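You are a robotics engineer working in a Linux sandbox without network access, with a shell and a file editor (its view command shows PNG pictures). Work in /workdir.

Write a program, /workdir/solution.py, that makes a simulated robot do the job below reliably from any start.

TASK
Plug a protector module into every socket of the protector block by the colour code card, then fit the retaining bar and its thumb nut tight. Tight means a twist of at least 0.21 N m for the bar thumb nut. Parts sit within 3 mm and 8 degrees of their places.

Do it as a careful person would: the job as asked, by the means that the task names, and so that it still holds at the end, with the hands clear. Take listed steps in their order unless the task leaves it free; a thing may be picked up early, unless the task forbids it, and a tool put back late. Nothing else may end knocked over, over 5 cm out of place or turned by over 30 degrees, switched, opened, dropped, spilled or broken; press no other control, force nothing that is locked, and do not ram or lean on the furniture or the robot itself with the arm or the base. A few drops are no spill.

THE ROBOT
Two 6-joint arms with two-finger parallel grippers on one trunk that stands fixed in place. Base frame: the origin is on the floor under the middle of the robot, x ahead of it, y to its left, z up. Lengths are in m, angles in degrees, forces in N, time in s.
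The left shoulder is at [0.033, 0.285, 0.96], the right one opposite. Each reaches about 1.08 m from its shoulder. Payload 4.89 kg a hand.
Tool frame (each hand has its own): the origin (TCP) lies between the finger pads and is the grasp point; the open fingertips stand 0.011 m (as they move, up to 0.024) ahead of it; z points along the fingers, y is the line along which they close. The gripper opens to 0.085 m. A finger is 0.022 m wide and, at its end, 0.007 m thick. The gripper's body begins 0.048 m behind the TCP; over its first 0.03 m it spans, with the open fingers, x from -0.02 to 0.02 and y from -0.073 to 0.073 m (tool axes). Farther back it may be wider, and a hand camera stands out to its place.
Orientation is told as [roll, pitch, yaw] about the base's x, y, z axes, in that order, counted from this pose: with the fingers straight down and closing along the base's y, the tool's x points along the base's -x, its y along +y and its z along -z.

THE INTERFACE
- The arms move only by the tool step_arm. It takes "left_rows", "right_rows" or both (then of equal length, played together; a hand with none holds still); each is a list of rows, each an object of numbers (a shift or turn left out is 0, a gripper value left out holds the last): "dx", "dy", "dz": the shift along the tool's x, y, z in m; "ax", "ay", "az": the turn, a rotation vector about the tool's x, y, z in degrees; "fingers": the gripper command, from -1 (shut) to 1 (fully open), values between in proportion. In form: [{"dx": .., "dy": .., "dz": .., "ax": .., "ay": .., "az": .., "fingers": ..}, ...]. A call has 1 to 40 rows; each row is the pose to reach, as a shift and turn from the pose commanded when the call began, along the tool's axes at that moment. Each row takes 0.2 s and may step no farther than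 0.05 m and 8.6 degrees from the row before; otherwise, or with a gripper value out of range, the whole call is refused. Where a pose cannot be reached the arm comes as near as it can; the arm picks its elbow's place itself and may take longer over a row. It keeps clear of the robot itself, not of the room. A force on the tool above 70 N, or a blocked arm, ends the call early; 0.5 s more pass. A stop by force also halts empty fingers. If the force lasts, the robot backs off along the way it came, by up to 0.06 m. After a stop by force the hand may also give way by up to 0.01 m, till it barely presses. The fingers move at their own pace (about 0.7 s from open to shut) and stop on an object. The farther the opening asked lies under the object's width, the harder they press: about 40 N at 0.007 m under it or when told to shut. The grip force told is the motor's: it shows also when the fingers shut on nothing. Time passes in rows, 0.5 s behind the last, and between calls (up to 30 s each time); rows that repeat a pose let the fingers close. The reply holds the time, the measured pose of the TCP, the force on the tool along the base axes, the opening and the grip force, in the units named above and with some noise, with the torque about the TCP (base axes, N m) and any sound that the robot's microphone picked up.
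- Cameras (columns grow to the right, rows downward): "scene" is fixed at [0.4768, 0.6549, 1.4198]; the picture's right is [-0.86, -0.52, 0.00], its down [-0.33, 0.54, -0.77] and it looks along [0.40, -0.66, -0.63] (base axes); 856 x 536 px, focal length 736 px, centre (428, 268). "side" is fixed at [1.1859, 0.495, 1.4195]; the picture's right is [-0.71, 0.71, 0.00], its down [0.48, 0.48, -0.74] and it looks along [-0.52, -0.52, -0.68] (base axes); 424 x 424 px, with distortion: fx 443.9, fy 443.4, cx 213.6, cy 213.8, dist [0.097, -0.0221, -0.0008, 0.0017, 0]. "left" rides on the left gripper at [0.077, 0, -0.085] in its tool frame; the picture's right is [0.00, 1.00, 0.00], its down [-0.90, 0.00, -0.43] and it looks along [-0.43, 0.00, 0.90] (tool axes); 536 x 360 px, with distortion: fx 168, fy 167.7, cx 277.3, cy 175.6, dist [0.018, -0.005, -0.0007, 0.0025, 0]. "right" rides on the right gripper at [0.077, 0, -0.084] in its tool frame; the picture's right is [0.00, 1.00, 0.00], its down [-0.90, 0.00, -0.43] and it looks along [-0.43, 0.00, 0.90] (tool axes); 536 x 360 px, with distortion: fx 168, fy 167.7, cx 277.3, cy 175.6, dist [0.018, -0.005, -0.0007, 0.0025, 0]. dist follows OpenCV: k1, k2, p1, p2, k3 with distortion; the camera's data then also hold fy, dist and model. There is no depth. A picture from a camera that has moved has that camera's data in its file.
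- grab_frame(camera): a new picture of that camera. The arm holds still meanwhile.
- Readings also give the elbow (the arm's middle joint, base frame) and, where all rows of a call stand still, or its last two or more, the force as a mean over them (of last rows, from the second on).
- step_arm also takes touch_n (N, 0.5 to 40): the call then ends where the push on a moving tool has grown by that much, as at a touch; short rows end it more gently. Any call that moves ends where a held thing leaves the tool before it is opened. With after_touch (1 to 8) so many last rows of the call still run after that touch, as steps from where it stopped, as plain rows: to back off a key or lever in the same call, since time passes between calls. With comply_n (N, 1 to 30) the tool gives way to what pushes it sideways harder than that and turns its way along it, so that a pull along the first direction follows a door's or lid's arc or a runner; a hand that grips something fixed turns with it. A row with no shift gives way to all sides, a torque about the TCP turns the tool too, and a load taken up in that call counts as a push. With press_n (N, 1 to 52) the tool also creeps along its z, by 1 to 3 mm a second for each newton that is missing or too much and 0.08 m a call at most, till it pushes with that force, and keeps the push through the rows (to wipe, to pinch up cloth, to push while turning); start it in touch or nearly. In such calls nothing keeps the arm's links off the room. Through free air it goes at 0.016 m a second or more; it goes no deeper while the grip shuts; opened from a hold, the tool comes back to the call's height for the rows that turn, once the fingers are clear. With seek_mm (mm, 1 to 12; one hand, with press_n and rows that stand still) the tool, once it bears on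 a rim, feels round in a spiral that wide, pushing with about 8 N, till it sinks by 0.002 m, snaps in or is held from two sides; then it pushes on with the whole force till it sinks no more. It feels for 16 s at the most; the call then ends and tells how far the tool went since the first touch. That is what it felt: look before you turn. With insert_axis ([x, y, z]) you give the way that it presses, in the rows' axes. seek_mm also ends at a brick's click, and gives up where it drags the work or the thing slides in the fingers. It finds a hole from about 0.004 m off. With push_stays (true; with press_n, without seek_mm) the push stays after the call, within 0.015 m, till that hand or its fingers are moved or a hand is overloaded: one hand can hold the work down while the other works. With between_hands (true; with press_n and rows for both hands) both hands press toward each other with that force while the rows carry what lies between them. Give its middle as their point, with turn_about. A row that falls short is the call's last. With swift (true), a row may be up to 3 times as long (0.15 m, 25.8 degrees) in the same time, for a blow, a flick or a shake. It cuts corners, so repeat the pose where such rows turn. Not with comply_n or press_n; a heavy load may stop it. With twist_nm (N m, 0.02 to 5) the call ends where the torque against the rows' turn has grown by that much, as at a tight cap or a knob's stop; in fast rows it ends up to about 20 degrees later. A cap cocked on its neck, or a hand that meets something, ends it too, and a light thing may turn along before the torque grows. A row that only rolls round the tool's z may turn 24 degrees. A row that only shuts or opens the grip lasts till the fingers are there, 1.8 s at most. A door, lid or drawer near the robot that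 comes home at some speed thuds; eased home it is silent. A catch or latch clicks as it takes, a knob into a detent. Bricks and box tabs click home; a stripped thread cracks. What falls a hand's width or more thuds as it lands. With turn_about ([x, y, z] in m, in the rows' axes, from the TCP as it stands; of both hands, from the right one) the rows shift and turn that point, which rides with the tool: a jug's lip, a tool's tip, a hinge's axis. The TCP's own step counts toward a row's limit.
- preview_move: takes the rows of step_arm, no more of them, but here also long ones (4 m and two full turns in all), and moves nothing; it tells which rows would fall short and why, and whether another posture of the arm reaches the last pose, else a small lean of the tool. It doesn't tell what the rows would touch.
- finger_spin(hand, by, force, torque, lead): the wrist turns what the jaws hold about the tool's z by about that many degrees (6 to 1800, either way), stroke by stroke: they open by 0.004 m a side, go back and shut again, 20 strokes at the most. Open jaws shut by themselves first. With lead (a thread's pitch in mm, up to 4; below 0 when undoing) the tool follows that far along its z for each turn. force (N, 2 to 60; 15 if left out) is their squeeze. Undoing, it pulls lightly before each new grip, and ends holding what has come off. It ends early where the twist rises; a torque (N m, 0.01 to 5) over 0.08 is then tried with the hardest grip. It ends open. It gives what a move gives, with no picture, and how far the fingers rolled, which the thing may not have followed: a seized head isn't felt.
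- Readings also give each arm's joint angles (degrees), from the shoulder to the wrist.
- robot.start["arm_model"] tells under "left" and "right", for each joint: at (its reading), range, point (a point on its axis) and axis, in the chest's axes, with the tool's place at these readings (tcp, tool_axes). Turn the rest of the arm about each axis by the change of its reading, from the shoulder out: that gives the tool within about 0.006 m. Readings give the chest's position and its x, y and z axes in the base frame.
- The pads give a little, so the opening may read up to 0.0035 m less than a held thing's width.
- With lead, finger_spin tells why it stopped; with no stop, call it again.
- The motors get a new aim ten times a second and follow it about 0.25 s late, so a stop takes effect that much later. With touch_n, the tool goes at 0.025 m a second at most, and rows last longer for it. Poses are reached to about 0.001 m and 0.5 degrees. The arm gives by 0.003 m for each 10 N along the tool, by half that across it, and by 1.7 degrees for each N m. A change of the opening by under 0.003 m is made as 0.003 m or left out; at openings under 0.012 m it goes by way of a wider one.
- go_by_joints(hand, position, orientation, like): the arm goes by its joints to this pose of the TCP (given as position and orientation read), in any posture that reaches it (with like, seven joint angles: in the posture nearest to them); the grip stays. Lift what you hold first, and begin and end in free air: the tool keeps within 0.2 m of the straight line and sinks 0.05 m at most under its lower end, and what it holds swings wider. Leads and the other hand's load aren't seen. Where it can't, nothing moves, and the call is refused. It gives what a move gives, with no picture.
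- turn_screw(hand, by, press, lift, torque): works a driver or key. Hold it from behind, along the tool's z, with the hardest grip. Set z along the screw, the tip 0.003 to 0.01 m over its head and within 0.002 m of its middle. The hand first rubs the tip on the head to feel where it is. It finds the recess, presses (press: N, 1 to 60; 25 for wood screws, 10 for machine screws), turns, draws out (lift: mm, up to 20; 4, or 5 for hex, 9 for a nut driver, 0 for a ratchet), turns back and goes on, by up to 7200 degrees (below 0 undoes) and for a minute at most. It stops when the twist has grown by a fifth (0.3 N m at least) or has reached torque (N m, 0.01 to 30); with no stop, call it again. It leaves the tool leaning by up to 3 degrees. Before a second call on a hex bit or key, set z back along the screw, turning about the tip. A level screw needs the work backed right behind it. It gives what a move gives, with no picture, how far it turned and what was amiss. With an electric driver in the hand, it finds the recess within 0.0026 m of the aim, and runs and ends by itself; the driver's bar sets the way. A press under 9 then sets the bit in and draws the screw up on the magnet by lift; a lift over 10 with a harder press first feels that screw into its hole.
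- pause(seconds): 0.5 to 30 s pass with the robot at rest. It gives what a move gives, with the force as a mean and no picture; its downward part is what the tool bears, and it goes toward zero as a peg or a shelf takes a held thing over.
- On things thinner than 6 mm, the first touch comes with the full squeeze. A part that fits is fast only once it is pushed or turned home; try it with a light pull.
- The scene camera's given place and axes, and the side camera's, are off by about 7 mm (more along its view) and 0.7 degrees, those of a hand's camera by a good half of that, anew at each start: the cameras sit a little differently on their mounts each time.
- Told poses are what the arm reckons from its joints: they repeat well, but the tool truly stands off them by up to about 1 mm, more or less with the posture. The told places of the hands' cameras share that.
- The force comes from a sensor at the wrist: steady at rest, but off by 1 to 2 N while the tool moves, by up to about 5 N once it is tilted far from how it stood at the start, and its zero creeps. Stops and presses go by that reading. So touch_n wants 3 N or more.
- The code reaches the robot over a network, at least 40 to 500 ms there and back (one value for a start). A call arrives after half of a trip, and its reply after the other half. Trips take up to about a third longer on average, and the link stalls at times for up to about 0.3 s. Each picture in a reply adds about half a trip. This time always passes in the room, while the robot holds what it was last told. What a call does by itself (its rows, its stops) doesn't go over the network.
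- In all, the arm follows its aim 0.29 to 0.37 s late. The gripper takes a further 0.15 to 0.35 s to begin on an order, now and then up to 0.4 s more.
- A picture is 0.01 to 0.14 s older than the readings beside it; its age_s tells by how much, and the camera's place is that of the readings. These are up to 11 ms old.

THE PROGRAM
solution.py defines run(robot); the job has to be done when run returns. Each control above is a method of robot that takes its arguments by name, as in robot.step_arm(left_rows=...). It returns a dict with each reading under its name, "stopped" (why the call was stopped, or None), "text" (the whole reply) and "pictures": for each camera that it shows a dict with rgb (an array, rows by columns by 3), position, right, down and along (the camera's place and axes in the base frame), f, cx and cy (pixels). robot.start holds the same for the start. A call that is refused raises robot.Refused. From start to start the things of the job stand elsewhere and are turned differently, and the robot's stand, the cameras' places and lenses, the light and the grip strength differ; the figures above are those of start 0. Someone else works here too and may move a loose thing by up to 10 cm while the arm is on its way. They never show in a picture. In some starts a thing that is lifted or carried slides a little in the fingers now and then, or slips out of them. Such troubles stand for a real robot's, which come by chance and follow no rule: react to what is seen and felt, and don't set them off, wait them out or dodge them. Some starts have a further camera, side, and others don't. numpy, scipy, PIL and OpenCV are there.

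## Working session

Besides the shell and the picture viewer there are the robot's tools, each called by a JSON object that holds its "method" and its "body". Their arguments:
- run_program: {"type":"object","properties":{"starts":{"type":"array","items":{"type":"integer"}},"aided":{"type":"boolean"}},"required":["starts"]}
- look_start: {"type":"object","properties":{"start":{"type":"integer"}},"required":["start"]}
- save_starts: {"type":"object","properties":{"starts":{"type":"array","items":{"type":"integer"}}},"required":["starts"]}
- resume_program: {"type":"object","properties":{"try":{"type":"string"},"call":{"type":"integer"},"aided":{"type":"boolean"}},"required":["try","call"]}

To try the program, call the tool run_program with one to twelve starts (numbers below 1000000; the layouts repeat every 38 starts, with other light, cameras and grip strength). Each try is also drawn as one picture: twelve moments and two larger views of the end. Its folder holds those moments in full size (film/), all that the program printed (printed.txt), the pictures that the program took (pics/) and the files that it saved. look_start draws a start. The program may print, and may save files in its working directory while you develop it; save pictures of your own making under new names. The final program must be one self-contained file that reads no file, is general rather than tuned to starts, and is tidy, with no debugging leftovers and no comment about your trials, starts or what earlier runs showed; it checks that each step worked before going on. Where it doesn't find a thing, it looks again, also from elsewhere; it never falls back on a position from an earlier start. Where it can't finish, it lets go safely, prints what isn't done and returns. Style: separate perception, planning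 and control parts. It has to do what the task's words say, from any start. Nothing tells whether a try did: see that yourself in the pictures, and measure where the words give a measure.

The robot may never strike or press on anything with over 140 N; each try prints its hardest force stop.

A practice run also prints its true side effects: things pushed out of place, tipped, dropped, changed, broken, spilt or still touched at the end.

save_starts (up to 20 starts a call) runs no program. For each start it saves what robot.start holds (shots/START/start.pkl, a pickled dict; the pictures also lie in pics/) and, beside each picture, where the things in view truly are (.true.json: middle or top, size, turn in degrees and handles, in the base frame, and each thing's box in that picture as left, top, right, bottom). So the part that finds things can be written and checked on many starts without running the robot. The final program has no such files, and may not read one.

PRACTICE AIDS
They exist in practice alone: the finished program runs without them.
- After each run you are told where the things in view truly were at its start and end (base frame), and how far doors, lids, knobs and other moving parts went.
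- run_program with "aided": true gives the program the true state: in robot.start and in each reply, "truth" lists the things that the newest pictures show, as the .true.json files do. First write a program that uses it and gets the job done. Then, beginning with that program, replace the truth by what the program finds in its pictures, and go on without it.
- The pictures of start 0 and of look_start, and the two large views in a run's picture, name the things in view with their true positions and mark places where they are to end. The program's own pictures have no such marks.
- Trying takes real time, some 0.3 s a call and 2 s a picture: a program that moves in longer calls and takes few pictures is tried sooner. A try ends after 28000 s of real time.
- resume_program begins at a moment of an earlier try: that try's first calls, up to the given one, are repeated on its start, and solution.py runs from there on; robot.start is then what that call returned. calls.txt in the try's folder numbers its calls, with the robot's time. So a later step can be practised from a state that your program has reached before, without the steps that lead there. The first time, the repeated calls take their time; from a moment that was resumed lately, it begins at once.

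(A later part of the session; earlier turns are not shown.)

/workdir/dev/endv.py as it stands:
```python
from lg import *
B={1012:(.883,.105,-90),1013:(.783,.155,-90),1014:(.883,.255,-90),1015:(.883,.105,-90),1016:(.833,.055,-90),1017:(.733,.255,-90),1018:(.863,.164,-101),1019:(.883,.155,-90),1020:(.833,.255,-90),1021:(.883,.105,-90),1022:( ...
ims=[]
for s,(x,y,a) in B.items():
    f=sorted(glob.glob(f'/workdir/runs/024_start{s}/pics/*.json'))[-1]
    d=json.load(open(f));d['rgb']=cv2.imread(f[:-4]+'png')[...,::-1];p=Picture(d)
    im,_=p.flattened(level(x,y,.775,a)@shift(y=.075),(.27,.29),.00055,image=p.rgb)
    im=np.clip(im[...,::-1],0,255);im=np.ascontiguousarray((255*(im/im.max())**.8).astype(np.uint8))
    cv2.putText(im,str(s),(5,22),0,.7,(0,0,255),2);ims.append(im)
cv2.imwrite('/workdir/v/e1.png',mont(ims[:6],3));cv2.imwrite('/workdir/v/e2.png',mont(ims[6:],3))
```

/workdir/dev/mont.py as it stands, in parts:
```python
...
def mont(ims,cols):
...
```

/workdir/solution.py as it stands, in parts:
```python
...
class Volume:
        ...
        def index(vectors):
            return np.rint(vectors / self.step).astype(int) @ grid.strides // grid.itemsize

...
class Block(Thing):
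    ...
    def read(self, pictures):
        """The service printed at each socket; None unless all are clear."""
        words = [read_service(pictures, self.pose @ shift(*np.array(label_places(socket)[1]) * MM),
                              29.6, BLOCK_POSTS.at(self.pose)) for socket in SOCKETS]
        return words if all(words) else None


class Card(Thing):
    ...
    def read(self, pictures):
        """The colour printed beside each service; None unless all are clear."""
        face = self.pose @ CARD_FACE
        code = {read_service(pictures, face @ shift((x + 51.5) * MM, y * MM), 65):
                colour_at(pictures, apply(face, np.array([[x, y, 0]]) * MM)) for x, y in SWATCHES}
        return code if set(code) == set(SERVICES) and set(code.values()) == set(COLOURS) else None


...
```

View /workdir/v/e1.png

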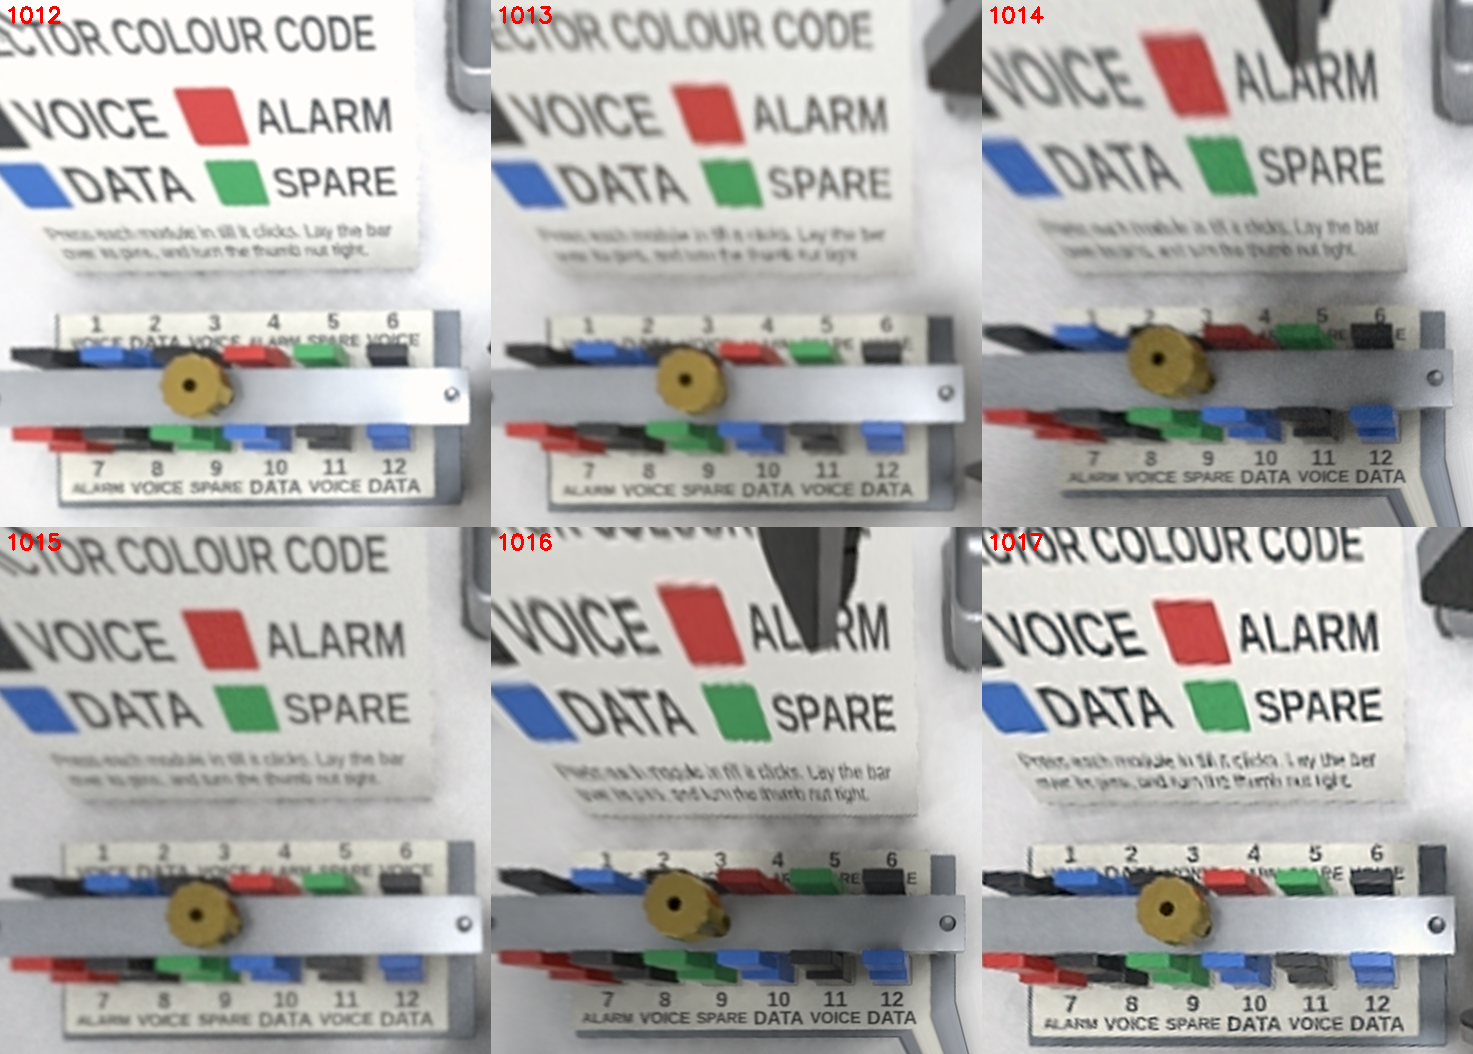

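View /workdir/v/e2.png

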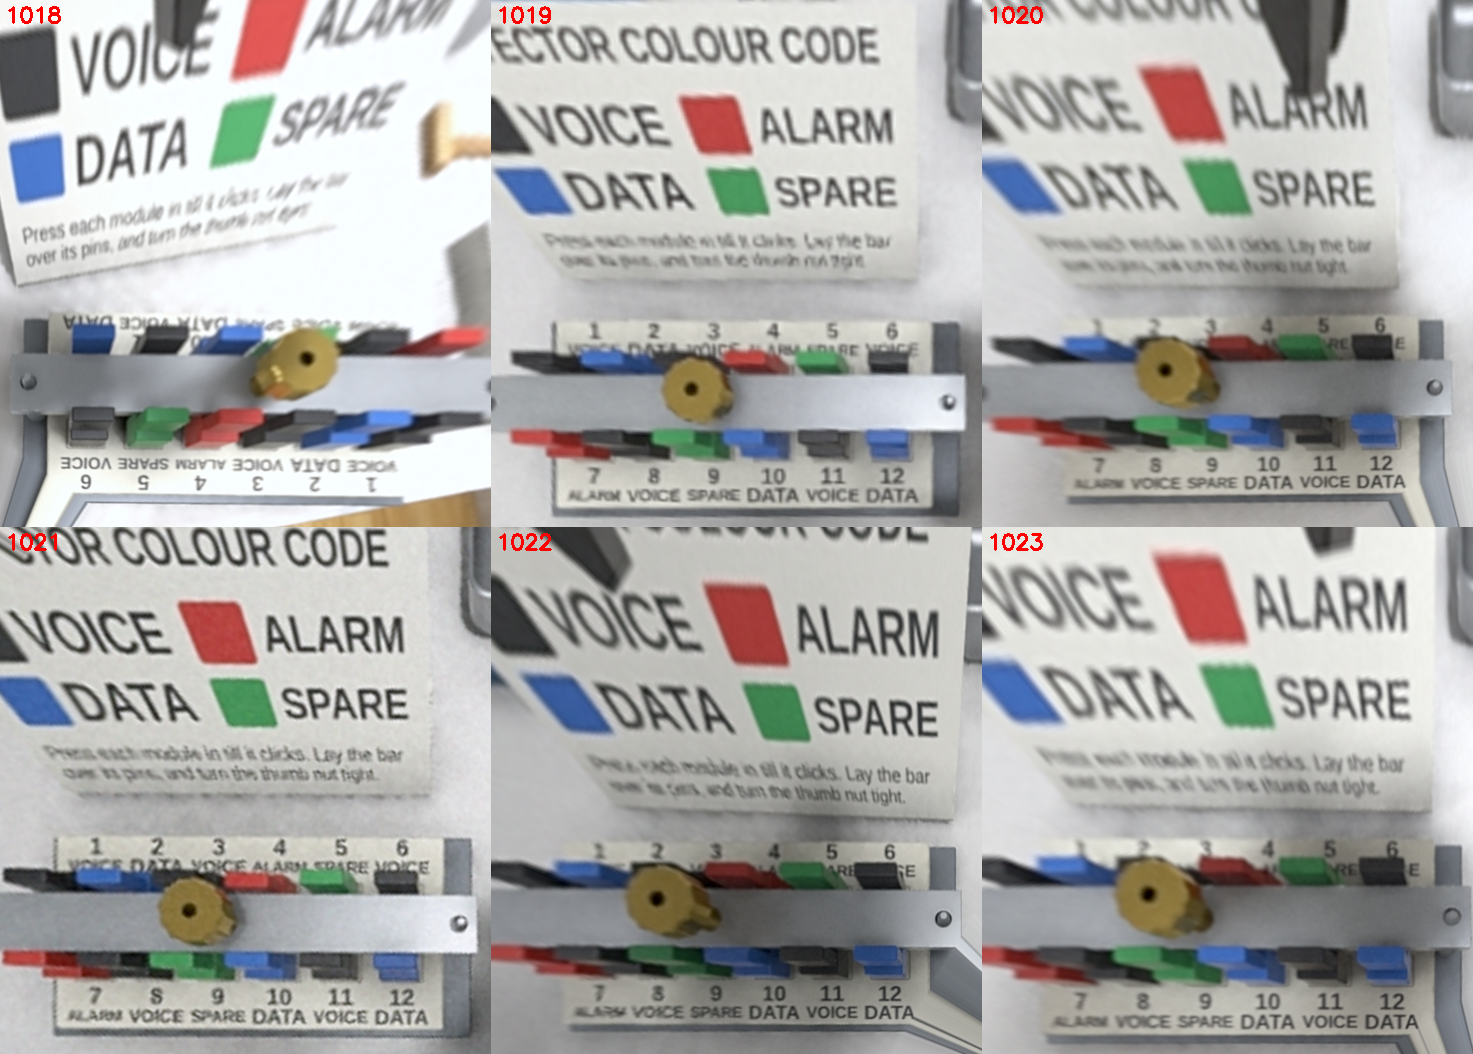

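{"method": "run_program", "body": {"starts": [1024,1025,1026,1027,1028,1029,1030,1031,1032,1033,1034,1035]}}

```text
start 1024: the program ran to its end; ended at 998 s after 355 calls; force stops 0; side effects: none; picture: runs/025_start1024/film.png
truly, at the start (base frame, m): protector block middle [0.883, 0.055, 0.77], turned -90.0 degrees; retaining bar middle [1.014, -0.216, 0.753], turned -93.0 degrees; protector module middle [0.801, -0.136, 0.748], turned 20.0 degrees; protector module middle [0.883, -0.263, 0.768], turned -90.0 degrees; protector module middle [0.841, -0.179, 0.768], turned -90.0 degrees; protector module middle [0.883, -0.179, 0.768], turned -90.0 degrees; protector module middle [0.925, -0.221, 0.768], turned -90.0 degrees; protector module middle [0.841, -0.221, 0.768], turned -90.0 degrees; protector module middle [0.883, -0.221, 0.768], turned -90.0 degrees; protector module middle [0.841, -0.263, 0.768], turned -90.0 degrees; protector module middle [0.961, -0.251, 0.748], turned 170.0 degrees; protector module middle [0.962, -0.112, 0.748], turned -175.0 degrees; protector module middle [0.883, -0.137, 0.768], turned -90.0 degrees; protector module middle [0.925, -0.179, 0.768], turned -90.0 degrees; bar thumb nut middle [0.92, -0.325, 0.752], turned 10.0 degrees
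truly, at the end (base frame, m): protector block middle [0.883, 0.055, 0.77], turned -90.0 degrees; retaining bar middle [0.883, 0.056, 0.788], turned -90.0 degrees; protector module middle [0.902, 0.072, 0.779], turned -90.0 degrees; protector module middle [0.864, -0.03, 0.779], turned 90.0 degrees; protector module middle [0.864, 0.106, 0.779], turned -90.0 degrees; protector module middle [0.902, 0.038, 0.779], turned -90.0 degrees; protector module middle [0.864, 0.072, 0.779], turned -90.0 degrees; protector module middle [0.902, -0.03, 0.779], turned -90.0 degrees; protector module middle [0.864, 0.14, 0.779], turned -90.0 degrees; protector module middle [0.864, 0.004, 0.779], turned 90.0 degrees; protector module middle [0.902, 0.004, 0.779], turned -90.0 degrees; protector module middle [0.902, 0.106, 0.779], turned -90.0 degrees; protector module middle [0.902, 0.14, 0.779], turned -90.0 degrees; protector module middle [0.864, 0.038, 0.779], turned -90.0 degrees; bar thumb nut middle [0.883, 0.055, 0.804], turned 28.0 degrees
Done: every socket has its module, the bar is on and the thumb nut is tight.

start 1025: the program ran to its end; ended at 988 s after 380 calls; force stops 0; side effects: none; picture: runs/025_start1025/film.png
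truly, at the start (base frame, m): protector block middle [0.883, 0.155, 0.77], turned -90.0 degrees; retaining bar middle [1.012, -0.117, 0.753], turned -95.0 degrees; protector module middle [0.857, -0.019, 0.768], turned -92.0 degrees; protector module middle [0.896, -0.146, 0.768], turned -92.0 degrees; protector module middle [0.786, -0.046, 0.748], turned -45.0 degrees; protector module middle [0.898, -0.062, 0.768], turned -92.0 degrees; protector module middle [0.939, -0.105, 0.768], turned -92.0 degrees; protector module middle [0.801, -0.143, 0.748], turned -160.0 degrees; protector module middle [0.897, -0.104, 0.768], turned -92.0 degrees; protector module middle [0.854, -0.145, 0.768], turned -92.0 degrees; protector module middle [0.938, -0.147, 0.768], turned -92.0 degrees; protector module middle [0.941, -0.021, 0.768], turned -92.0 degrees; protector module middle [0.899, -0.02, 0.768], turned -92.0 degrees; protector module middle [0.94, -0.063, 0.768], turned -92.0 degrees; bar thumb nut middle [0.879, -0.235, 0.752], turned 177.0 degrees; module holder middle [0.898, -0.083, 0.75], turned -92.0 degrees
truly, at the end (base frame, m): protector block middle [0.883, 0.155, 0.77], turned -90.0 degrees; retaining bar middle [0.883, 0.155, 0.788], turned -90.0 degrees; protector module middle [0.902, 0.24, 0.779], turned -90.0 degrees; protector module middle [0.864, 0.07, 0.779], turned -90.0 degrees; protector module middle [0.902, 0.172, 0.779], turned 90.0 degrees; protector module middle [0.864, 0.24, 0.778], turned -90.0 degrees; protector module middle [0.864, 0.172, 0.779], turned 90.0 degrees; protector module middle [0.902, 0.07, 0.779], turned -90.0 degrees; protector module middle [0.902, 0.138, 0.779], turned -90.0 degrees; protector module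 middle [0.864, 0.104, 0.779], turned -90.0 degrees; protector module middle [0.902, 0.104, 0.778], turned -90.0 degrees; protector module middle [0.902, 0.206, 0.779], turned 90.0 degrees; protector module middle [0.864, 0.206, 0.779], turned -90.0 degrees; protector module middle [0.864, 0.138, 0.779], turned -90.0 degrees; bar thumb nut middle [0.883, 0.155, 0.804], turned -140.0 degrees
Done: every socket has its module, the bar is on and the thumb nut is tight.

start 1026: the program ran to its end; ended at 1136 s after 358 calls; force stops 0; side effects: none; picture: runs/025_start1026/film.png
truly, at the start (base frame, m): protector block middle [0.783, 0.155, 0.77], turned -90.0 degrees; retaining bar middle [0.917, -0.089, 0.753], turned -90.0 degrees; protector module middle [0.699, -0.012, 0.748], turned 179.0 degrees; protector module middle [0.783, -0.163, 0.768], turned -90.0 degrees; protector module middle [0.704, -0.111, 0.748], turned -9.0 degrees; protector module middle [0.783, -0.079, 0.768], turned -90.0 degrees; protector module middle [0.825, -0.121, 0.768], turned -90.0 degrees; protector module middle [0.741, -0.121, 0.768], turned -90.0 degrees; protector module middle [0.783, -0.121, 0.768], turned -90.0 degrees; protector module middle [0.741, -0.163, 0.768], turned -90.0 degrees; protector module middle [0.868, -0.146, 0.748], turned -17.0 degrees; protector module middle [0.857, 0.0, 0.748], turned -148.0 degrees; protector module middle [0.783, -0.037, 0.768], turned -90.0 degrees; protector module middle [0.825, -0.079, 0.768], turned -90.0 degrees; bar thumb nut middle [0.806, -0.239, 0.752], turned 76.0 degrees; module holder middle [0.783, -0.1, 0.75], turned -90.0 degrees
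truly, at the end (base frame, m): protector block middle [0.783, 0.155, 0.77], turned -90.0 degrees; retaining bar middle [0.783, 0.155, 0.788], turned -90.0 degrees; protector module middle [0.802, 0.172, 0.779], turned 90.0 degrees; protector module middle [0.764, 0.07, 0.779], turned -90.0 degrees; protector module middle [0.802, 0.07, 0.779], turned 90.0 degrees; protector module middle [0.764, 0.24, 0.779], turned -90.0 degrees; protector module middle [0.764, 0.172, 0.779], turned 90.0 degrees; protector module middle [0.764, 0.206, 0.779], turned -90.0 degrees; protector module middle [0.802, 0.138, 0.779], turned -90.0 degrees; protector module middle [0.764, 0.104, 0.778], turned -90.0 degrees; protector module middle [0.802, 0.104, 0.779], turned -90.0 degrees; protector module middle [0.764, 0.138, 0.778], turned -90.0 degrees; protector module middle [0.802, 0.24, 0.779], turned -90.0 degrees; protector module middle [0.802, 0.206, 0.779], turned -90.0 degrees; bar thumb nut middle [0.783, 0.155, 0.804], turned 135.0 degrees
Done: every socket has its module, the bar is on and the thumb nut is tight.

start 1027: the program ran to its end; ended at 1007 s after 349 calls; force stops 0; side effects: none; picture: runs/025_start1027/film.png
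truly, at the start (base frame, m): protector block middle [0.783, 0.055, 0.77], turned -90.0 degrees; retaining bar middle [0.919, -0.203, 0.753], turned -87.0 degrees; protector module middle [0.721, -0.102, 0.748], turned -67.0 degrees; protector module middle [0.783, -0.263, 0.768], turned -90.0 degrees; protector module middle [0.683, -0.162, 0.748], turned 145.0 degrees; protector module middle [0.783, -0.179, 0.768], turned -90.0 degrees; protector module middle [0.825, -0.221, 0.768], turned -90.0 degrees; protector module middle [0.741, -0.221, 0.768], turned -90.0 degrees; protector module middle [0.783, -0.221, 0.768], turned -90.0 degrees; protector module middle [0.685, -0.279, 0.748], turned 10.0 degrees; protector module middle [0.862, -0.269, 0.748], turned -175.0 degrees; protector module middle [0.825, -0.137, 0.768], turned -90.0 degrees; protector module middle [0.783, -0.137, 0.768], turned -90.0 degrees; protector module middle [0.865, -0.169, 0.748], turned 167.0 degrees; bar thumb nut middle [0.839, -0.348, 0.752], turned -124.0 degrees; colour code card middle [0.906, 0.065, 0.79], turned -90.0 degrees
truly, at the end (base frame, m): protector block middle [0.783, 0.055, 0.77], turned -90.0 degrees; retaining bar middle [0.783, 0.055, 0.788], turned -90.0 degrees; protector module middle [0.802, -0.03, 0.779], turned 90.0 degrees; protector module middle [0.802, 0.106, 0.779], turned -90.0 degrees; protector module middle [0.802, 0.072, 0.779], turned 90.0 degrees; protector module middle [0.802, 0.038, 0.779], turned -90.0 degrees; protector module middle [0.802, 0.004, 0.779], turned -90.0 degrees; protector module middle [0.764, 0.106, 0.779], turned -90.0 degrees; protector module middle [0.764, 0.14, 0.779], turned -90.0 degrees; protector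 module middle [0.802, 0.14, 0.779], turned -90.0 degrees; protector module middle [0.764, 0.072, 0.779], turned 90.0 degrees; protector module middle [0.764, 0.038, 0.778], turned 90.0 degrees; protector module middle [0.764, 0.004, 0.779], turned -90.0 degrees; protector module middle [0.764, -0.03, 0.779], turned 90.0 degrees; bar thumb nut middle [0.783, 0.055, 0.804], turned -111.0 degrees
Done: every socket has its module, the bar is on and the thumb nut is tight.

start 1028: the program ran to its end; ended at 1273 s after 446 calls; force stops 0; side effects: none; picture: runs/025_start1028/film.png
truly, at the start (base frame, m): protector block middle [0.833, 0.205, 0.77], turned -90.0 degrees; retaining bar middle [0.958, -0.063, 0.753], turned -89.0 degrees; protector module middle [0.742, 0.045, 0.748], turned -10.0 degrees; protector module middle [0.833, -0.113, 0.768], turned -90.0 degrees; protector module middle [0.791, -0.029, 0.768], turned -90.0 degrees; protector module middle [0.833, -0.029, 0.768], turned -90.0 degrees; protector module middle [0.875, -0.071, 0.768], turned -90.0 degrees; protector module middle [0.791, -0.071, 0.768], turned -90.0 degrees; protector module middle [0.833, -0.071, 0.768], turned -90.0 degrees; protector module middle [0.733, -0.11, 0.748], turned 93.0 degrees; protector module middle [0.912, -0.131, 0.748], turned -11.0 degrees; protector module middle [0.875, 0.013, 0.768], turned -90.0 degrees; protector module middle [0.884, 0.056, 0.748], turned -87.0 degrees; protector module middle [0.875, -0.029, 0.768], turned -90.0 degrees; bar thumb nut middle [0.837, -0.193, 0.752], turned -104.0 degrees; module holder middle [0.833, -0.05, 0.75], turned -90.0 degrees
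truly, at the end (base frame, m): protector block middle [0.833, 0.205, 0.77], turned -90.0 degrees; retaining bar middle [0.833, 0.205, 0.788], turned -90.0 degrees; protector module middle [0.852, 0.222, 0.779], turned 90.0 degrees; protector module middle [0.814, 0.12, 0.779], turned 90.0 degrees; protector module middle [0.852, 0.29, 0.779], turned -90.0 degrees; protector module middle [0.814, 0.29, 0.779], turned -90.0 degrees; protector module middle [0.814, 0.222, 0.778], turned 90.0 degrees; protector module middle [0.814, 0.256, 0.779], turned -90.0 degrees; protector module middle [0.852, 0.188, 0.779], turned -90.0 degrees; protector module middle [0.814, 0.154, 0.779], turned 90.0 degrees; protector module middle [0.852, 0.154, 0.779], turned 90.0 degrees; protector module middle [0.852, 0.256, 0.779], turned -90.0 degrees; protector module middle [0.852, 0.12, 0.779], turned 90.0 degrees; protector module middle [0.814, 0.188, 0.779], turned -90.0 degrees; bar thumb nut middle [0.833, 0.205, 0.804], turned -143.0 degrees
Trying again: the blue module slipped out of the right hand.
Trying again: the blue module slipped out of the right hand.
Trying again: the left hand has no room for the black module.
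Trying again: the left fingers met something on their way to the black module.
Done: every socket has its module, the bar is on and the thumb nut is tight.

start 1029: the program ran to its end; ended at 1145 s after 390 calls; force stops 0; side effects: none; picture: runs/025_start1029/film.png
truly, at the start (base frame, m): protector block middle [0.769, 0.187, 0.77], turned -101.0 degrees; retaining bar middle [0.888, -0.164, 0.753], turned -92.0 degrees; protector module middle [0.709, -0.01, 0.748], turned -165.0 degrees; protector module middle [0.783, -0.213, 0.768], turned -90.0 degrees; protector module middle [0.741, -0.129, 0.768], turned -90.0 degrees; protector module middle [0.783, -0.129, 0.768], turned -90.0 degrees; protector module middle [0.825, -0.171, 0.768], turned -90.0 degrees; protector module middle [0.741, -0.171, 0.768], turned -90.0 degrees; protector module middle [0.783, -0.171, 0.768], turned -90.0 degrees; protector module middle [0.693, -0.195, 0.748], turned -11.0 degrees; protector module middle [0.825, -0.213, 0.768], turned -90.0 degrees; protector module middle [0.834, -0.023, 0.748], turned -171.0 degrees; protector module middle [0.783, -0.087, 0.768], turned -90.0 degrees; protector module middle [0.825, -0.129, 0.768], turned -90.0 degrees; bar thumb nut middle [0.772, -0.289, 0.752], turned -81.0 degrees; module holder middle [0.783, -0.15, 0.75], turned -90.0 degrees
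truly, at the end (base frame, m): protector block middle [0.769, 0.187, 0.77], turned -101.0 degrees; retaining bar middle [0.769, 0.187, 0.788], turned -101.0 degrees; protector module middle [0.791, 0.2, 0.778], turned 79.0 degrees; protector module middle [0.734, 0.107, 0.779], turned -101.0 degrees; protector module middle [0.804, 0.267, 0.779], turned -101.0 degrees; protector module middle [0.767, 0.274, 0.779], turned -101.0 degrees; protector module middle [0.754, 0.207, 0.779], turned 79.0 degrees; protector module middle [0.741, 0.141, 0.779], turned -101.0 degrees; protector module middle [0.784, 0.167, 0.779], turned -101.0 degrees; protector module middle [0.771, 0.1, 0.778], turned -101.0 degrees; protector module middle [0.778, 0.133, 0.779], turned 79.0 degrees; protector module middle [0.747, 0.174, 0.779], turned -101.0 degrees; protector module middle [0.76, 0.241, 0.779], turned -101.0 degrees; protector module middle [0.798, 0.233, 0.779], turned -101.0 degrees; bar thumb nut middle [0.769, 0.187, 0.804], turned -49.0 degrees
Trying again: the thumb nut slipped out of the right hand.
Trying again: the thumb nut slipped out of the right hand.
Done: every socket has its module, the bar is on and the thumb nut is tight.

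start 1030: the program ran to its end; ended at 1050 s after 366 calls; force stops 1, the hardest at 70 N; side effects: none; picture: runs/025_start1030/film.png
truly, at the start (base frame, m): protector block middle [0.783, 0.105, 0.77], turned -90.0 degrees; retaining bar middle [0.9, -0.16, 0.753], turned -90.0 degrees; protector module middle [0.685, -0.016, 0.748], turned 118.0 degrees; protector module middle [0.783, -0.213, 0.768], turned -90.0 degrees; protector module middle [0.741, -0.129, 0.768], turned -90.0 degrees; protector module middle [0.783, -0.129, 0.768], turned -90.0 degrees; protector module middle [0.862, -0.162, 0.748], turned -169.0 degrees; protector module middle [0.681, -0.141, 0.748], turned -111.0 degrees; protector module middle [0.783, -0.171, 0.768], turned -90.0 degrees; protector module middle [0.741, -0.213, 0.768], turned -90.0 degrees; protector module middle [0.825, -0.213, 0.768], turned -90.0 degrees; protector module middle [0.86, -0.11, 0.748], turned 9.0 degrees; protector module middle [0.8, -0.046, 0.748], turned -100.0 degrees; protector module middle [0.825, -0.129, 0.768], turned -90.0 degrees; bar thumb nut middle [0.832, -0.296, 0.752], turned -79.0 degrees; colour code card middle [0.906, 0.115, 0.79], turned -90.0 degrees
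truly, at the end (base frame, m): protector block middle [0.783, 0.105, 0.77], turned -90.0 degrees; retaining bar middle [0.782, 0.104, 0.788], turned -90.0 degrees; protector module middle [0.802, 0.122, 0.779], turned 90.0 degrees; protector module middle [0.764, 0.019, 0.779], turned -90.0 degrees; protector module middle [0.802, 0.19, 0.779], turned -90.0 degrees; protector module middle [0.764, 0.19, 0.779], turned -90.0 degrees; protector module middle [0.764, 0.122, 0.779], turned 90.0 degrees; protector module middle [0.764, 0.156, 0.779], turned 90.0 degrees; protector module middle [0.802, 0.088, 0.779], turned -90.0 degrees; protector module middle [0.764, 0.054, 0.779], turned -90.0 degrees; protector module middle [0.802, 0.054, 0.779], turned -90.0 degrees; protector module middle [0.802, 0.156, 0.779], turned -90.0 degrees; protector module middle [0.802, 0.02, 0.779], turned 90.0 degrees; protector module middle [0.764, 0.088, 0.779], turned -90.0 degrees; bar thumb nut middle [0.783, 0.105, 0.804], turned -64.0 degrees
Trying again: the right hand has no room for the black module.
Done: every socket has its module, the bar is on and the thumb nut is tight.

start 1031: the program ran to its end; ended at 1091 s after 364 calls; force stops 0; side effects: none; picture: runs/025_start1031/film.png
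truly, at the start (base frame, m): protector block middle [0.833, 0.105, 0.77], turned -90.0 degrees; retaining bar middle [0.966, -0.176, 0.753], turned -91.0 degrees; protector module middle [0.738, -0.116, 0.748], turned 87.0 degrees; protector module middle [0.833, -0.213, 0.768], turned -90.0 degrees; protector module middle [0.791, -0.129, 0.768], turned -90.0 degrees; protector module middle [0.833, -0.129, 0.768], turned -90.0 degrees; protector module middle [0.875, -0.171, 0.768], turned -90.0 degrees; protector module middle [0.791, -0.171, 0.768], turned -90.0 degrees; protector module middle [0.833, -0.171, 0.768], turned -90.0 degrees; protector module middle [0.751, -0.235, 0.748], turned 43.0 degrees; protector module middle [0.908, -0.245, 0.748], turned -2.0 degrees; protector module middle [0.875, -0.087, 0.768], turned -90.0 degrees; protector module middle [0.833, -0.087, 0.768], turned -90.0 degrees; protector module middle [0.875, -0.129, 0.768], turned -90.0 degrees; bar thumb nut middle [0.822, -0.28, 0.752], turned 133.0 degrees; colour code card middle [0.956, 0.115, 0.79], turned -90.0 degrees
truly, at the end (base frame, m): protector block middle [0.833, 0.105, 0.77], turned -90.0 degrees; retaining bar middle [0.833, 0.105, 0.788], turned -90.0 degrees; protector module middle [0.814, 0.156, 0.779], turned -90.0 degrees; protector module middle [0.814, 0.02, 0.779], turned -90.0 degrees; protector module middle [0.852, 0.19, 0.779], turned -90.0 degrees; protector module middle [0.814, 0.19, 0.779], turned -90.0 degrees; protector module middle [0.814, 0.122, 0.779], turned 90.0 degrees; protector module middle [0.814, 0.054, 0.779], turned -90.0 degrees; protector module middle [0.852, 0.088, 0.779], turned -90.0 degrees; protector module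 middle [0.852, 0.122, 0.779], turned 90.0 degrees; protector module middle [0.852, 0.054, 0.779], turned 90.0 degrees; protector module middle [0.852, 0.156, 0.779], turned -90.0 degrees; protector module middle [0.852, 0.02, 0.779], turned 90.0 degrees; protector module middle [0.814, 0.088, 0.779], turned -90.0 degrees; bar thumb nut middle [0.833, 0.105, 0.804], turned -171.0 degrees
Trying again: the black module slipped out of the left hand.
Done: every socket has its module, the bar is on and the thumb nut is tight.

start 1032: the program ran to its end; ended at 1148 s after 405 calls; force stops 0; side effects: none; picture: runs/025_start1032/film.png
truly, at the start (base frame, m): protector block middle [0.864, 0.21, 0.77], turned -84.0 degrees; retaining bar middle [1.012, -0.053, 0.753], turned -86.0 degrees; protector module middle [0.841, 0.013, 0.768], turned -90.0 degrees; protector module middle [0.883, -0.113, 0.768], turned -90.0 degrees; protector module middle [0.784, -0.006, 0.748], turned -136.0 degrees; protector module middle [0.883, -0.029, 0.768], turned -90.0 degrees; protector module middle [0.925, -0.071, 0.768], turned -90.0 degrees; protector module middle [0.794, -0.097, 0.748], turned 164.0 degrees; protector module middle [0.883, -0.071, 0.768], turned -90.0 degrees; protector module middle [0.841, -0.113, 0.768], turned -90.0 degrees; protector module middle [0.925, -0.113, 0.768], turned -90.0 degrees; protector module middle [0.944, 0.05, 0.748], turned 88.0 degrees; protector module middle [0.883, 0.013, 0.768], turned -90.0 degrees; protector module middle [0.959, -0.036, 0.748], turned 7.0 degrees; bar thumb nut middle [0.924, -0.189, 0.752], turned -139.0 degrees
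truly, at the end (base frame, m): protector block middle [0.864, 0.21, 0.77], turned -84.0 degrees; retaining bar middle [0.864, 0.21, 0.788], turned -85.0 degrees; protector module middle [0.875, 0.296, 0.779], turned -85.0 degrees; protector module middle [0.878, 0.262, 0.779], turned -85.0 degrees; protector module middle [0.85, 0.157, 0.779], turned 96.0 degrees; protector module middle [0.837, 0.293, 0.779], turned -85.0 degrees; protector module middle [0.844, 0.225, 0.779], turned 96.0 degrees; protector module middle [0.891, 0.127, 0.778], turned 95.0 degrees; protector module middle [0.885, 0.195, 0.778], turned -84.0 degrees; protector module middle [0.881, 0.229, 0.779], turned 96.0 degrees; protector module middle [0.888, 0.161, 0.779], turned -84.0 degrees; protector module middle [0.853, 0.124, 0.779], turned 96.0 degrees; protector module middle [0.84, 0.259, 0.779], turned -85.0 degrees; protector module middle [0.847, 0.191, 0.779], turned -84.0 degrees; bar thumb nut middle [0.864, 0.21, 0.804], turned -156.0 degrees
Done: every socket has its module, the bar is on and the thumb nut is tight.

start 1033: the program ran to its end; ended at 1094 s after 310 calls; force stops 0; side effects: none; picture: runs/025_start1033/film.png
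truly, at the start (base frame, m): protector block middle [0.783, 0.205, 0.77], turned -90.0 degrees; retaining bar middle [0.902, -0.081, 0.753], turned -89.0 degrees; protector module middle [0.702, -0.008, 0.748], turned 179.0 degrees; protector module middle [0.798, -0.088, 0.768], turned -88.0 degrees; protector module middle [0.754, -0.005, 0.768], turned -88.0 degrees; protector module middle [0.796, -0.004, 0.768], turned -88.0 degrees; protector module middle [0.839, -0.044, 0.768], turned -88.0 degrees; protector module middle [0.691, -0.094, 0.748], turned -133.0 degrees; protector module middle [0.797, -0.046, 0.768], turned -88.0 degrees; protector module middle [0.756, -0.089, 0.768], turned -88.0 degrees; protector module middle [0.84, -0.086, 0.768], turned -88.0 degrees; protector module middle [0.836, 0.04, 0.768], turned -88.0 degrees; protector module middle [0.794, 0.038, 0.768], turned -88.0 degrees; protector module middle [0.837, -0.002, 0.768], turned -88.0 degrees; bar thumb nut middle [0.731, -0.154, 0.752], turned 107.0 degrees; colour code card middle [0.906, 0.215, 0.79], turned -90.0 degrees
truly, at the end (base frame, m): protector block middle [0.783, 0.205, 0.77], turned -90.0 degrees; retaining bar middle [0.783, 0.205, 0.788], turned -90.0 degrees; protector module middle [0.801, 0.12, 0.779], turned 90.0 degrees; protector module middle [0.764, 0.188, 0.778], turned -90.0 degrees; protector module middle [0.803, 0.29, 0.779], turned -90.0 degrees; protector module middle [0.764, 0.29, 0.779], turned -90.0 degrees; protector module middle [0.764, 0.222, 0.778], turned 90.0 degrees; protector module middle [0.802, 0.222, 0.779], turned 90.0 degrees; protector module middle [0.802, 0.188, 0.778], turned -90.0 degrees; protector module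 middle [0.764, 0.154, 0.779], turned -91.0 degrees; protector module middle [0.802, 0.154, 0.779], turned -90.0 degrees; protector module middle [0.802, 0.256, 0.779], turned -91.0 degrees; protector module middle [0.764, 0.256, 0.779], turned -90.0 degrees; protector module middle [0.763, 0.12, 0.779], turned -90.0 degrees; bar thumb nut middle [0.783, 0.205, 0.804], turned 130.0 degrees
Trying again: the retaining bar slipped out of the right hand.
Trying again: the thumb nut did not come tight.
Done: every socket has its module, the bar is on and the thumb nut is tight.

start 1034: the program ran to its end; ended at 912 s after 333 calls; force stops 0; side effects: none; picture: runs/025_start1034/film.png
truly, at the start (base frame, m): protector block middle [0.733, 0.105, 0.77], turned -90.0 degrees; retaining bar middle [0.864, -0.139, 0.753], turned -89.0 degrees; protector module middle [0.63, -0.012, 0.748], turned 47.0 degrees; protector module middle [0.733, -0.213, 0.768], turned -90.0 degrees; protector module middle [0.658, -0.116, 0.748], turned -177.0 degrees; protector module middle [0.733, -0.129, 0.768], turned -90.0 degrees; protector module middle [0.775, -0.171, 0.768], turned -90.0 degrees; protector module middle [0.691, -0.171, 0.768], turned -90.0 degrees; protector module middle [0.733, -0.171, 0.768], turned -90.0 degrees; protector module middle [0.691, -0.213, 0.768], turned -90.0 degrees; protector module middle [0.775, -0.213, 0.768], turned -90.0 degrees; protector module middle [0.824, -0.045, 0.748], turned 119.0 degrees; protector module middle [0.733, -0.087, 0.768], turned -90.0 degrees; protector module middle [0.775, -0.129, 0.768], turned -90.0 degrees; bar thumb nut middle [0.678, -0.289, 0.752], turned 26.0 degrees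; colour code card middle [0.856, 0.115, 0.79], turned -90.0 degrees
truly, at the end (base frame, m): protector block middle [0.733, 0.105, 0.77], turned -90.0 degrees; retaining bar middle [0.733, 0.105, 0.788], turned -90.0 degrees; protector module middle [0.752, 0.122, 0.779], turned 90.0 degrees; protector module middle [0.714, 0.02, 0.779], turned -90.0 degrees; protector module middle [0.752, 0.02, 0.779], turned 90.0 degrees; protector module middle [0.714, 0.19, 0.779], turned -90.0 degrees; protector module middle [0.714, 0.122, 0.779], turned 90.0 degrees; protector module middle [0.714, 0.054, 0.779], turned -90.0 degrees; protector module middle [0.752, 0.088, 0.779], turned 90.0 degrees; protector module middle [0.714, 0.156, 0.778], turned -90.0 degrees; protector module middle [0.752, 0.054, 0.779], turned -90.0 degrees; protector module middle [0.714, 0.088, 0.779], turned 90.0 degrees; protector module middle [0.752, 0.19, 0.779], turned -90.0 degrees; protector module middle [0.752, 0.156, 0.779], turned -90.0 degrees; bar thumb nut middle [0.733, 0.105, 0.804], turned 54.0 degrees
Done: every socket has its module, the bar is on and the thumb nut is tight.

start 1035: the program ran to its end; ended at 798 s after 303 calls; force stops 0; side effects: none; picture: runs/025_start1035/film.png
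truly, at the start (base frame, m): protector block middle [0.783, 0.205, 0.77], turned -90.0 degrees; retaining bar middle [0.903, -0.036, 0.753], turned -89.0 degrees; protector module middle [0.736, 0.001, 0.768], turned -90.0 degrees; protector module middle [0.779, -0.125, 0.768], turned -90.0 degrees; protector module middle [0.737, -0.041, 0.768], turned -90.0 degrees; protector module middle [0.779, -0.041, 0.768], turned -90.0 degrees; protector module middle [0.863, -0.091, 0.748], turned 0.0 degrees; protector module middle [0.737, -0.083, 0.768], turned -90.0 degrees; protector module middle [0.779, -0.083, 0.768], turned -90.0 degrees; protector module middle [0.737, -0.125, 0.768], turned -90.0 degrees; protector module middle [0.821, -0.125, 0.768], turned -90.0 degrees; protector module middle [0.82, 0.001, 0.768], turned -90.0 degrees; protector module middle [0.778, 0.001, 0.768], turned -90.0 degrees; protector module middle [0.821, -0.041, 0.768], turned -90.0 degrees; bar thumb nut middle [0.786, -0.2, 0.752], turned 118.0 degrees; module holder middle [0.779, -0.062, 0.75], turned -90.0 degrees
truly, at the end (base frame, m): protector block middle [0.783, 0.205, 0.77], turned -90.0 degrees; retaining bar middle [0.784, 0.205, 0.788], turned -90.0 degrees; protector module middle [0.802, 0.29, 0.779], turned -90.0 degrees; protector module middle [0.764, 0.12, 0.779], turned -90.0 degrees; protector module middle [0.764, 0.256, 0.779], turned -90.0 degrees; protector module middle [0.764, 0.29, 0.779], turned -90.0 degrees; protector module middle [0.802, 0.154, 0.779], turned 90.0 degrees; protector module middle [0.802, 0.222, 0.778], turned -90.0 degrees; protector module middle [0.802, 0.188, 0.779], turned -90.0 degrees; protector module middle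 [0.802, 0.12, 0.779], turned -90.0 degrees; protector module middle [0.764, 0.222, 0.779], turned 90.0 degrees; protector module middle [0.802, 0.256, 0.778], turned -90.0 degrees; protector module middle [0.764, 0.154, 0.779], turned -90.0 degrees; protector module middle [0.764, 0.188, 0.779], turned -90.0 degrees; bar thumb nut middle [0.783, 0.205, 0.804], turned 70.0 degrees
Done: every socket has its module, the bar is on and the thumb nut is tight.
```

```bash
cd /workdir/dev; md5sum ../solution.py; python3 - <<'E'
s=open('endv.py').read()
import re
s=re.sub(r'B=\{.*\}\n','B={1024:(.883,.055,-90),1025:(.883,.155,-90),1026:(.783,.155,-90),1027:(.783,.055,-90),1028:(.833,.205,-90),1029:(.769,.187,-101),1030:(.783,.105,-90),1031:(.833,.105,-90),1032:(.864,.21,-84),1033:(.783,.205,-90),1034:(.733,.105,-90),1035:(.783,.205,-90)}\n',s,1).replace('024_start','025_start').replace('.00055','.0007')
s=s[:s.index("cv2.imwrite")]+"cv2.imwrite('/workdir/v/e3.png',mont(ims,4))\n"
open('endv2.py','w').write(s)
E
python3 endv2.py; tail -32 ../runs/025_start1033/calls.txt | tr '\n' ';'; echo; cd ../runs; grep -h " spun " */out.txt | sed -E 's/.*thumb nut //; s/[0-9.-]+/N/g' | cut -c1-170 | sort | uniq -c | sort -rn | head
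```

```text
5ac3ecf9bcd43a2c5c879e74674df3e3  ../solution.py
279 671.6 s step_arm;280 674.2 s step_arm;281 674.6 s grab_frame;282 678.0 s step_arm;283 678.4 s grab_frame;284 681.5 s step_arm;285 681.8 s grab_frame;286 685.0 s step_arm;287 686.6 s step_arm;288 740.9 s finger_spin;289 803.6 s finger_spin;290 840.9 s finger_spin;291 913.4 s finger_spin;292 926.0 s finger_spin;293 1011.9 s finger_spin;294 1014.1 s step_arm;295 1016.9 s step_arm;296 1017.2 s grab_frame;297 1020.8 s step_arm;298 1021.1 s grab_frame;299 1024.1 s step_arm;300 1024.4 s grab_frame;301 1027.6 s step_arm;302 1029.2 s step_arm;303 1041.7 s finger_spin;304 1080.1 s finger_spin;305 1082.2 s step_arm;306 1085.4 s step_arm;307 1085.8 s grab_frame;308 1089.4 s step_arm;309 1089.7 s grab_frame;310 1093.9 s step_arm;
    144 the twist at the wrist rose to the torque asked for N N err(N N N N° tilt N)
    135  N N err(N N N N° tilt N)
     18 None N N err(N N N N° tilt N)<stdin>:3: DeprecationWarning: 'count' is passed as positional argument
```

View /workdir/v/e3.png

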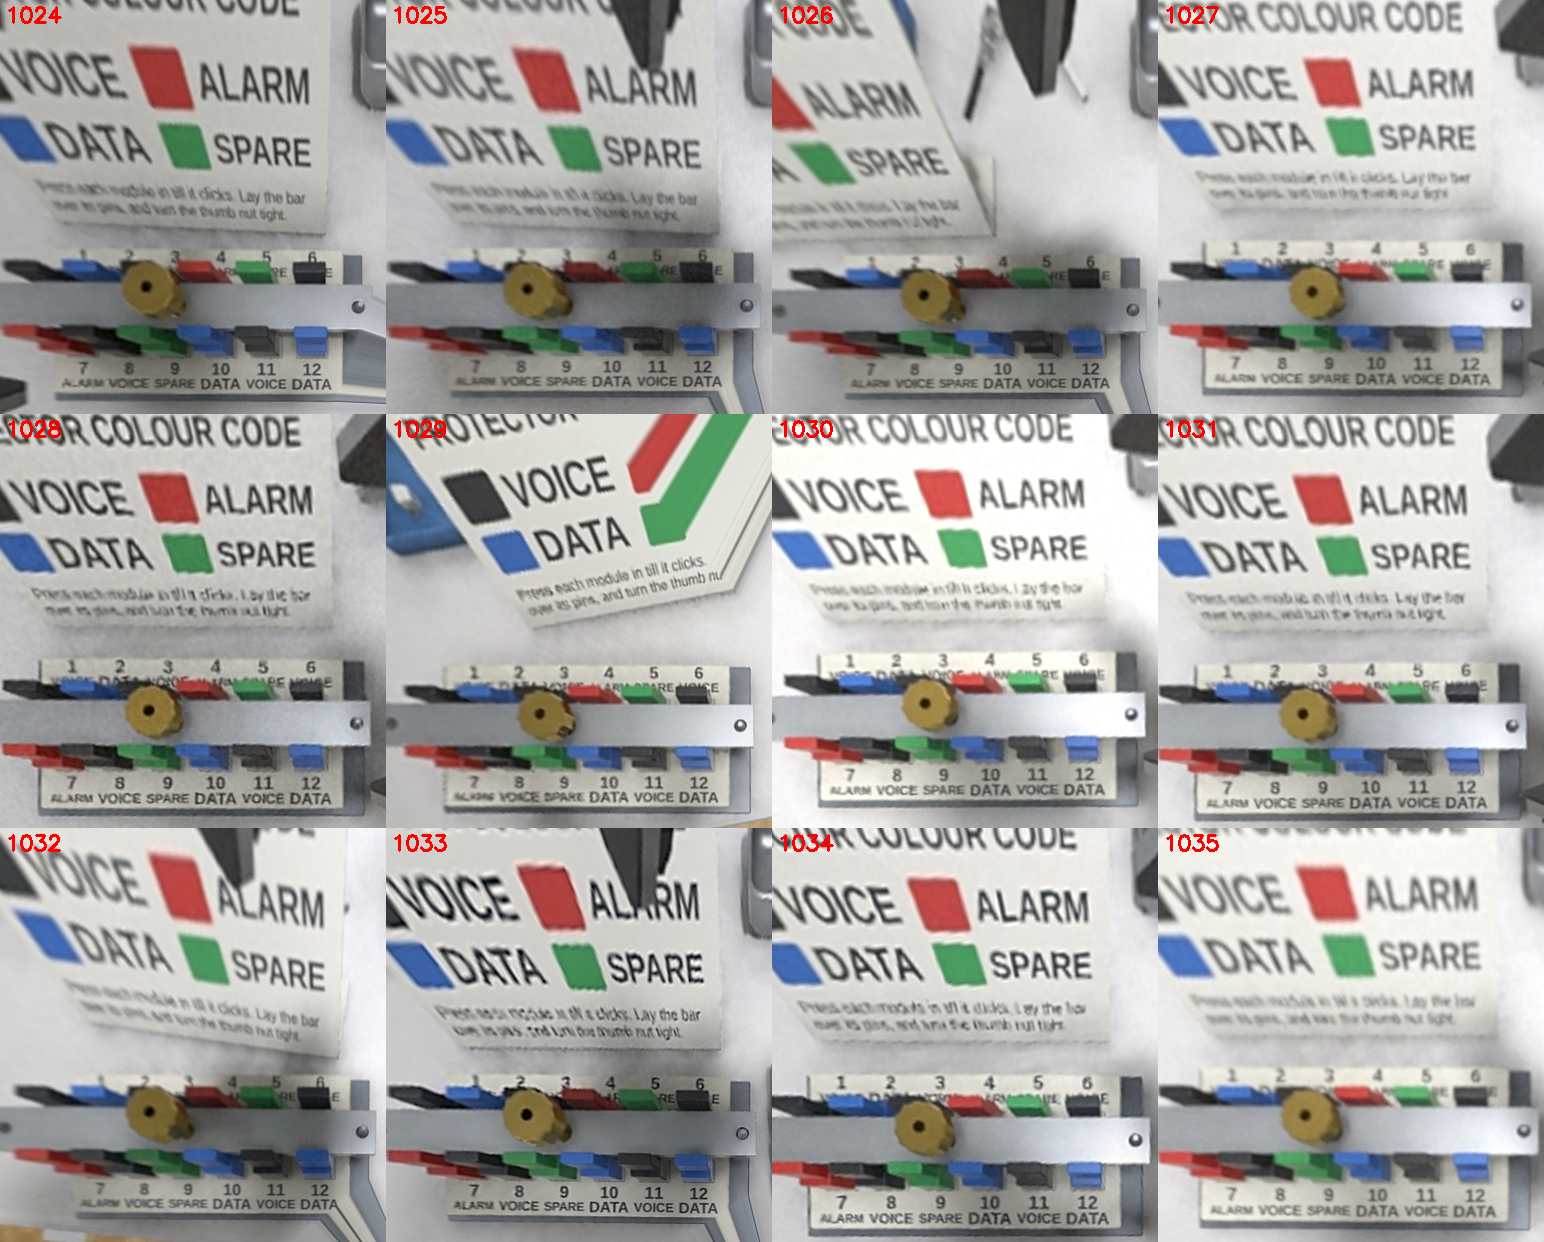

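```bash
cd /workdir; cmp solution.py dev/final_v2.py && echo same; ls runs/025_start1033/pics | tail -14 | grep png | tr '\n' ' '; cat > solution.py <<'E'
def run(robot):
    r=robot.start
    hand=min(("left","right"),key=lambda h:r[h+"_position"][2])
    print(hand,r["stopped"],r[hand+"_position"],r.get("fingers rolled"))
    for k in range(5):
        t=r["time"]
        r=robot.finger_spin(hand=hand,by=430,lead=1.0,torque=0.3)
        print(round(r["time"]-t),'|',r["stopped"],'|',r[hand+"_position"],r.get("fingers rolled"),r[hand+"_moment"],{k:v for k,v in r.items() if not k.startswith(("left","right","chest","pictures","text","time","stopped"))})
E
```

```text
same
328_left.png 330_left.png 345_left.png 347_left.png 349_left.png 357_left.png 359_left.png 
```

{"method": "resume_program", "body": {"try": "025_start1033", "call": 290}}

```text
start 1033: the program ran to its end; ended at 949 s after 5 calls; force stops 0; side effects: none; picture: runs/026_start1033/film.png
truly, at the start (base frame, m): protector block middle [0.783, 0.205, 0.77], turned -90.0 degrees; retaining bar middle [0.902, -0.081, 0.753], turned -89.0 degrees; protector module middle [0.702, -0.008, 0.748], turned 179.0 degrees; protector module middle [0.798, -0.088, 0.768], turned -88.0 degrees; protector module middle [0.754, -0.005, 0.768], turned -88.0 degrees; protector module middle [0.796, -0.004, 0.768], turned -88.0 degrees; protector module middle [0.839, -0.044, 0.768], turned -88.0 degrees; protector module middle [0.691, -0.094, 0.748], turned -133.0 degrees; protector module middle [0.797, -0.046, 0.768], turned -88.0 degrees; protector module middle [0.756, -0.089, 0.768], turned -88.0 degrees; protector module middle [0.84, -0.086, 0.768], turned -88.0 degrees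; protector module middle [0.836, 0.04, 0.768], turned -88.0 degrees; protector module middle [0.794, 0.038, 0.768], turned -88.0 degrees; protector module middle [0.837, -0.002, 0.768], turned -88.0 degrees; bar thumb nut middle [0.731, -0.154, 0.752], turned 107.0 degrees; colour code card middle [0.906, 0.215, 0.79], turned -90.0 degrees
truly, at the end (base frame, m): protector block middle [0.783, 0.205, 0.77], turned -90.0 degrees; retaining bar middle [0.783, 0.205, 0.788], turned -90.0 degrees; protector module middle [0.802, 0.12, 0.779], turned 90.0 degrees; protector module middle [0.764, 0.188, 0.778], turned -90.0 degrees; protector module middle [0.802, 0.29, 0.779], turned -90.0 degrees; protector module middle [0.764, 0.29, 0.779], turned -90.0 degrees; protector module middle [0.764, 0.222, 0.778], turned 90.0 degrees; protector module middle [0.802, 0.222, 0.779], turned 90.0 degrees; protector module middle [0.802, 0.188, 0.778], turned -90.0 degrees; protector module middle [0.764, 0.154, 0.779], turned -90.0 degrees; protector module middle [0.802, 0.154, 0.779], turned -90.0 degrees; protector module middle [0.802, 0.256, 0.779], turned -90.0 degrees; protector module middle [0.764, 0.256, 0.779], turned -90.0 degrees; protector module middle [0.764, 0.12, 0.779], turned -90.0 degrees; bar thumb nut middle [0.783, 0.205, 0.804], turned 135.0 degrees; colour code card middle [0.906, 0.215, 0.79], turned -90.0 degrees
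left the twist at the wrist rose to the torque asked for [0.7827, 0.2052, 0.8294] 346.0
14 | the twist at the wrist rose to the torque asked for | [0.783, 0.2052, 0.8293] 27.0 [-0.21, 0.0, 0.01] {'fingers rolled': 27.0, 'strokes': 2}
54 | None | [0.7829, 0.2051, 0.8296] 430.0 [-0.23, -0.09, 0.0] {'fingers rolled': 430.0, 'strokes': 6}
12 | the twist at the wrist rose to the torque asked for | [0.783, 0.2049, 0.8295] 0.0 [-0.17, -0.06, 0.0] {'fingers rolled': 0.0, 'strokes': 2}
13 | the twist at the wrist rose to the torque asked for | [0.783, 0.2049, 0.8296] 0.0 [-0.24, -0.1, 0.0] {'fingers rolled': 0.0, 'strokes': 2}
15 | the twist at the wrist rose to the torque asked for | [0.783, 0.205, 0.8297] 28.0 [-0.19, 0.03, 0.01] {'fingers rolled': 28.0, 'strokes': 2}
```

```bash
cd /workdir; cp solution.py dev/probe_spin.py; cp dev/final_v2.py solution.py; md5sum solution.py
```

```text
5ac3ecf9bcd43a2c5c879e74674df3e3  solution.py
```

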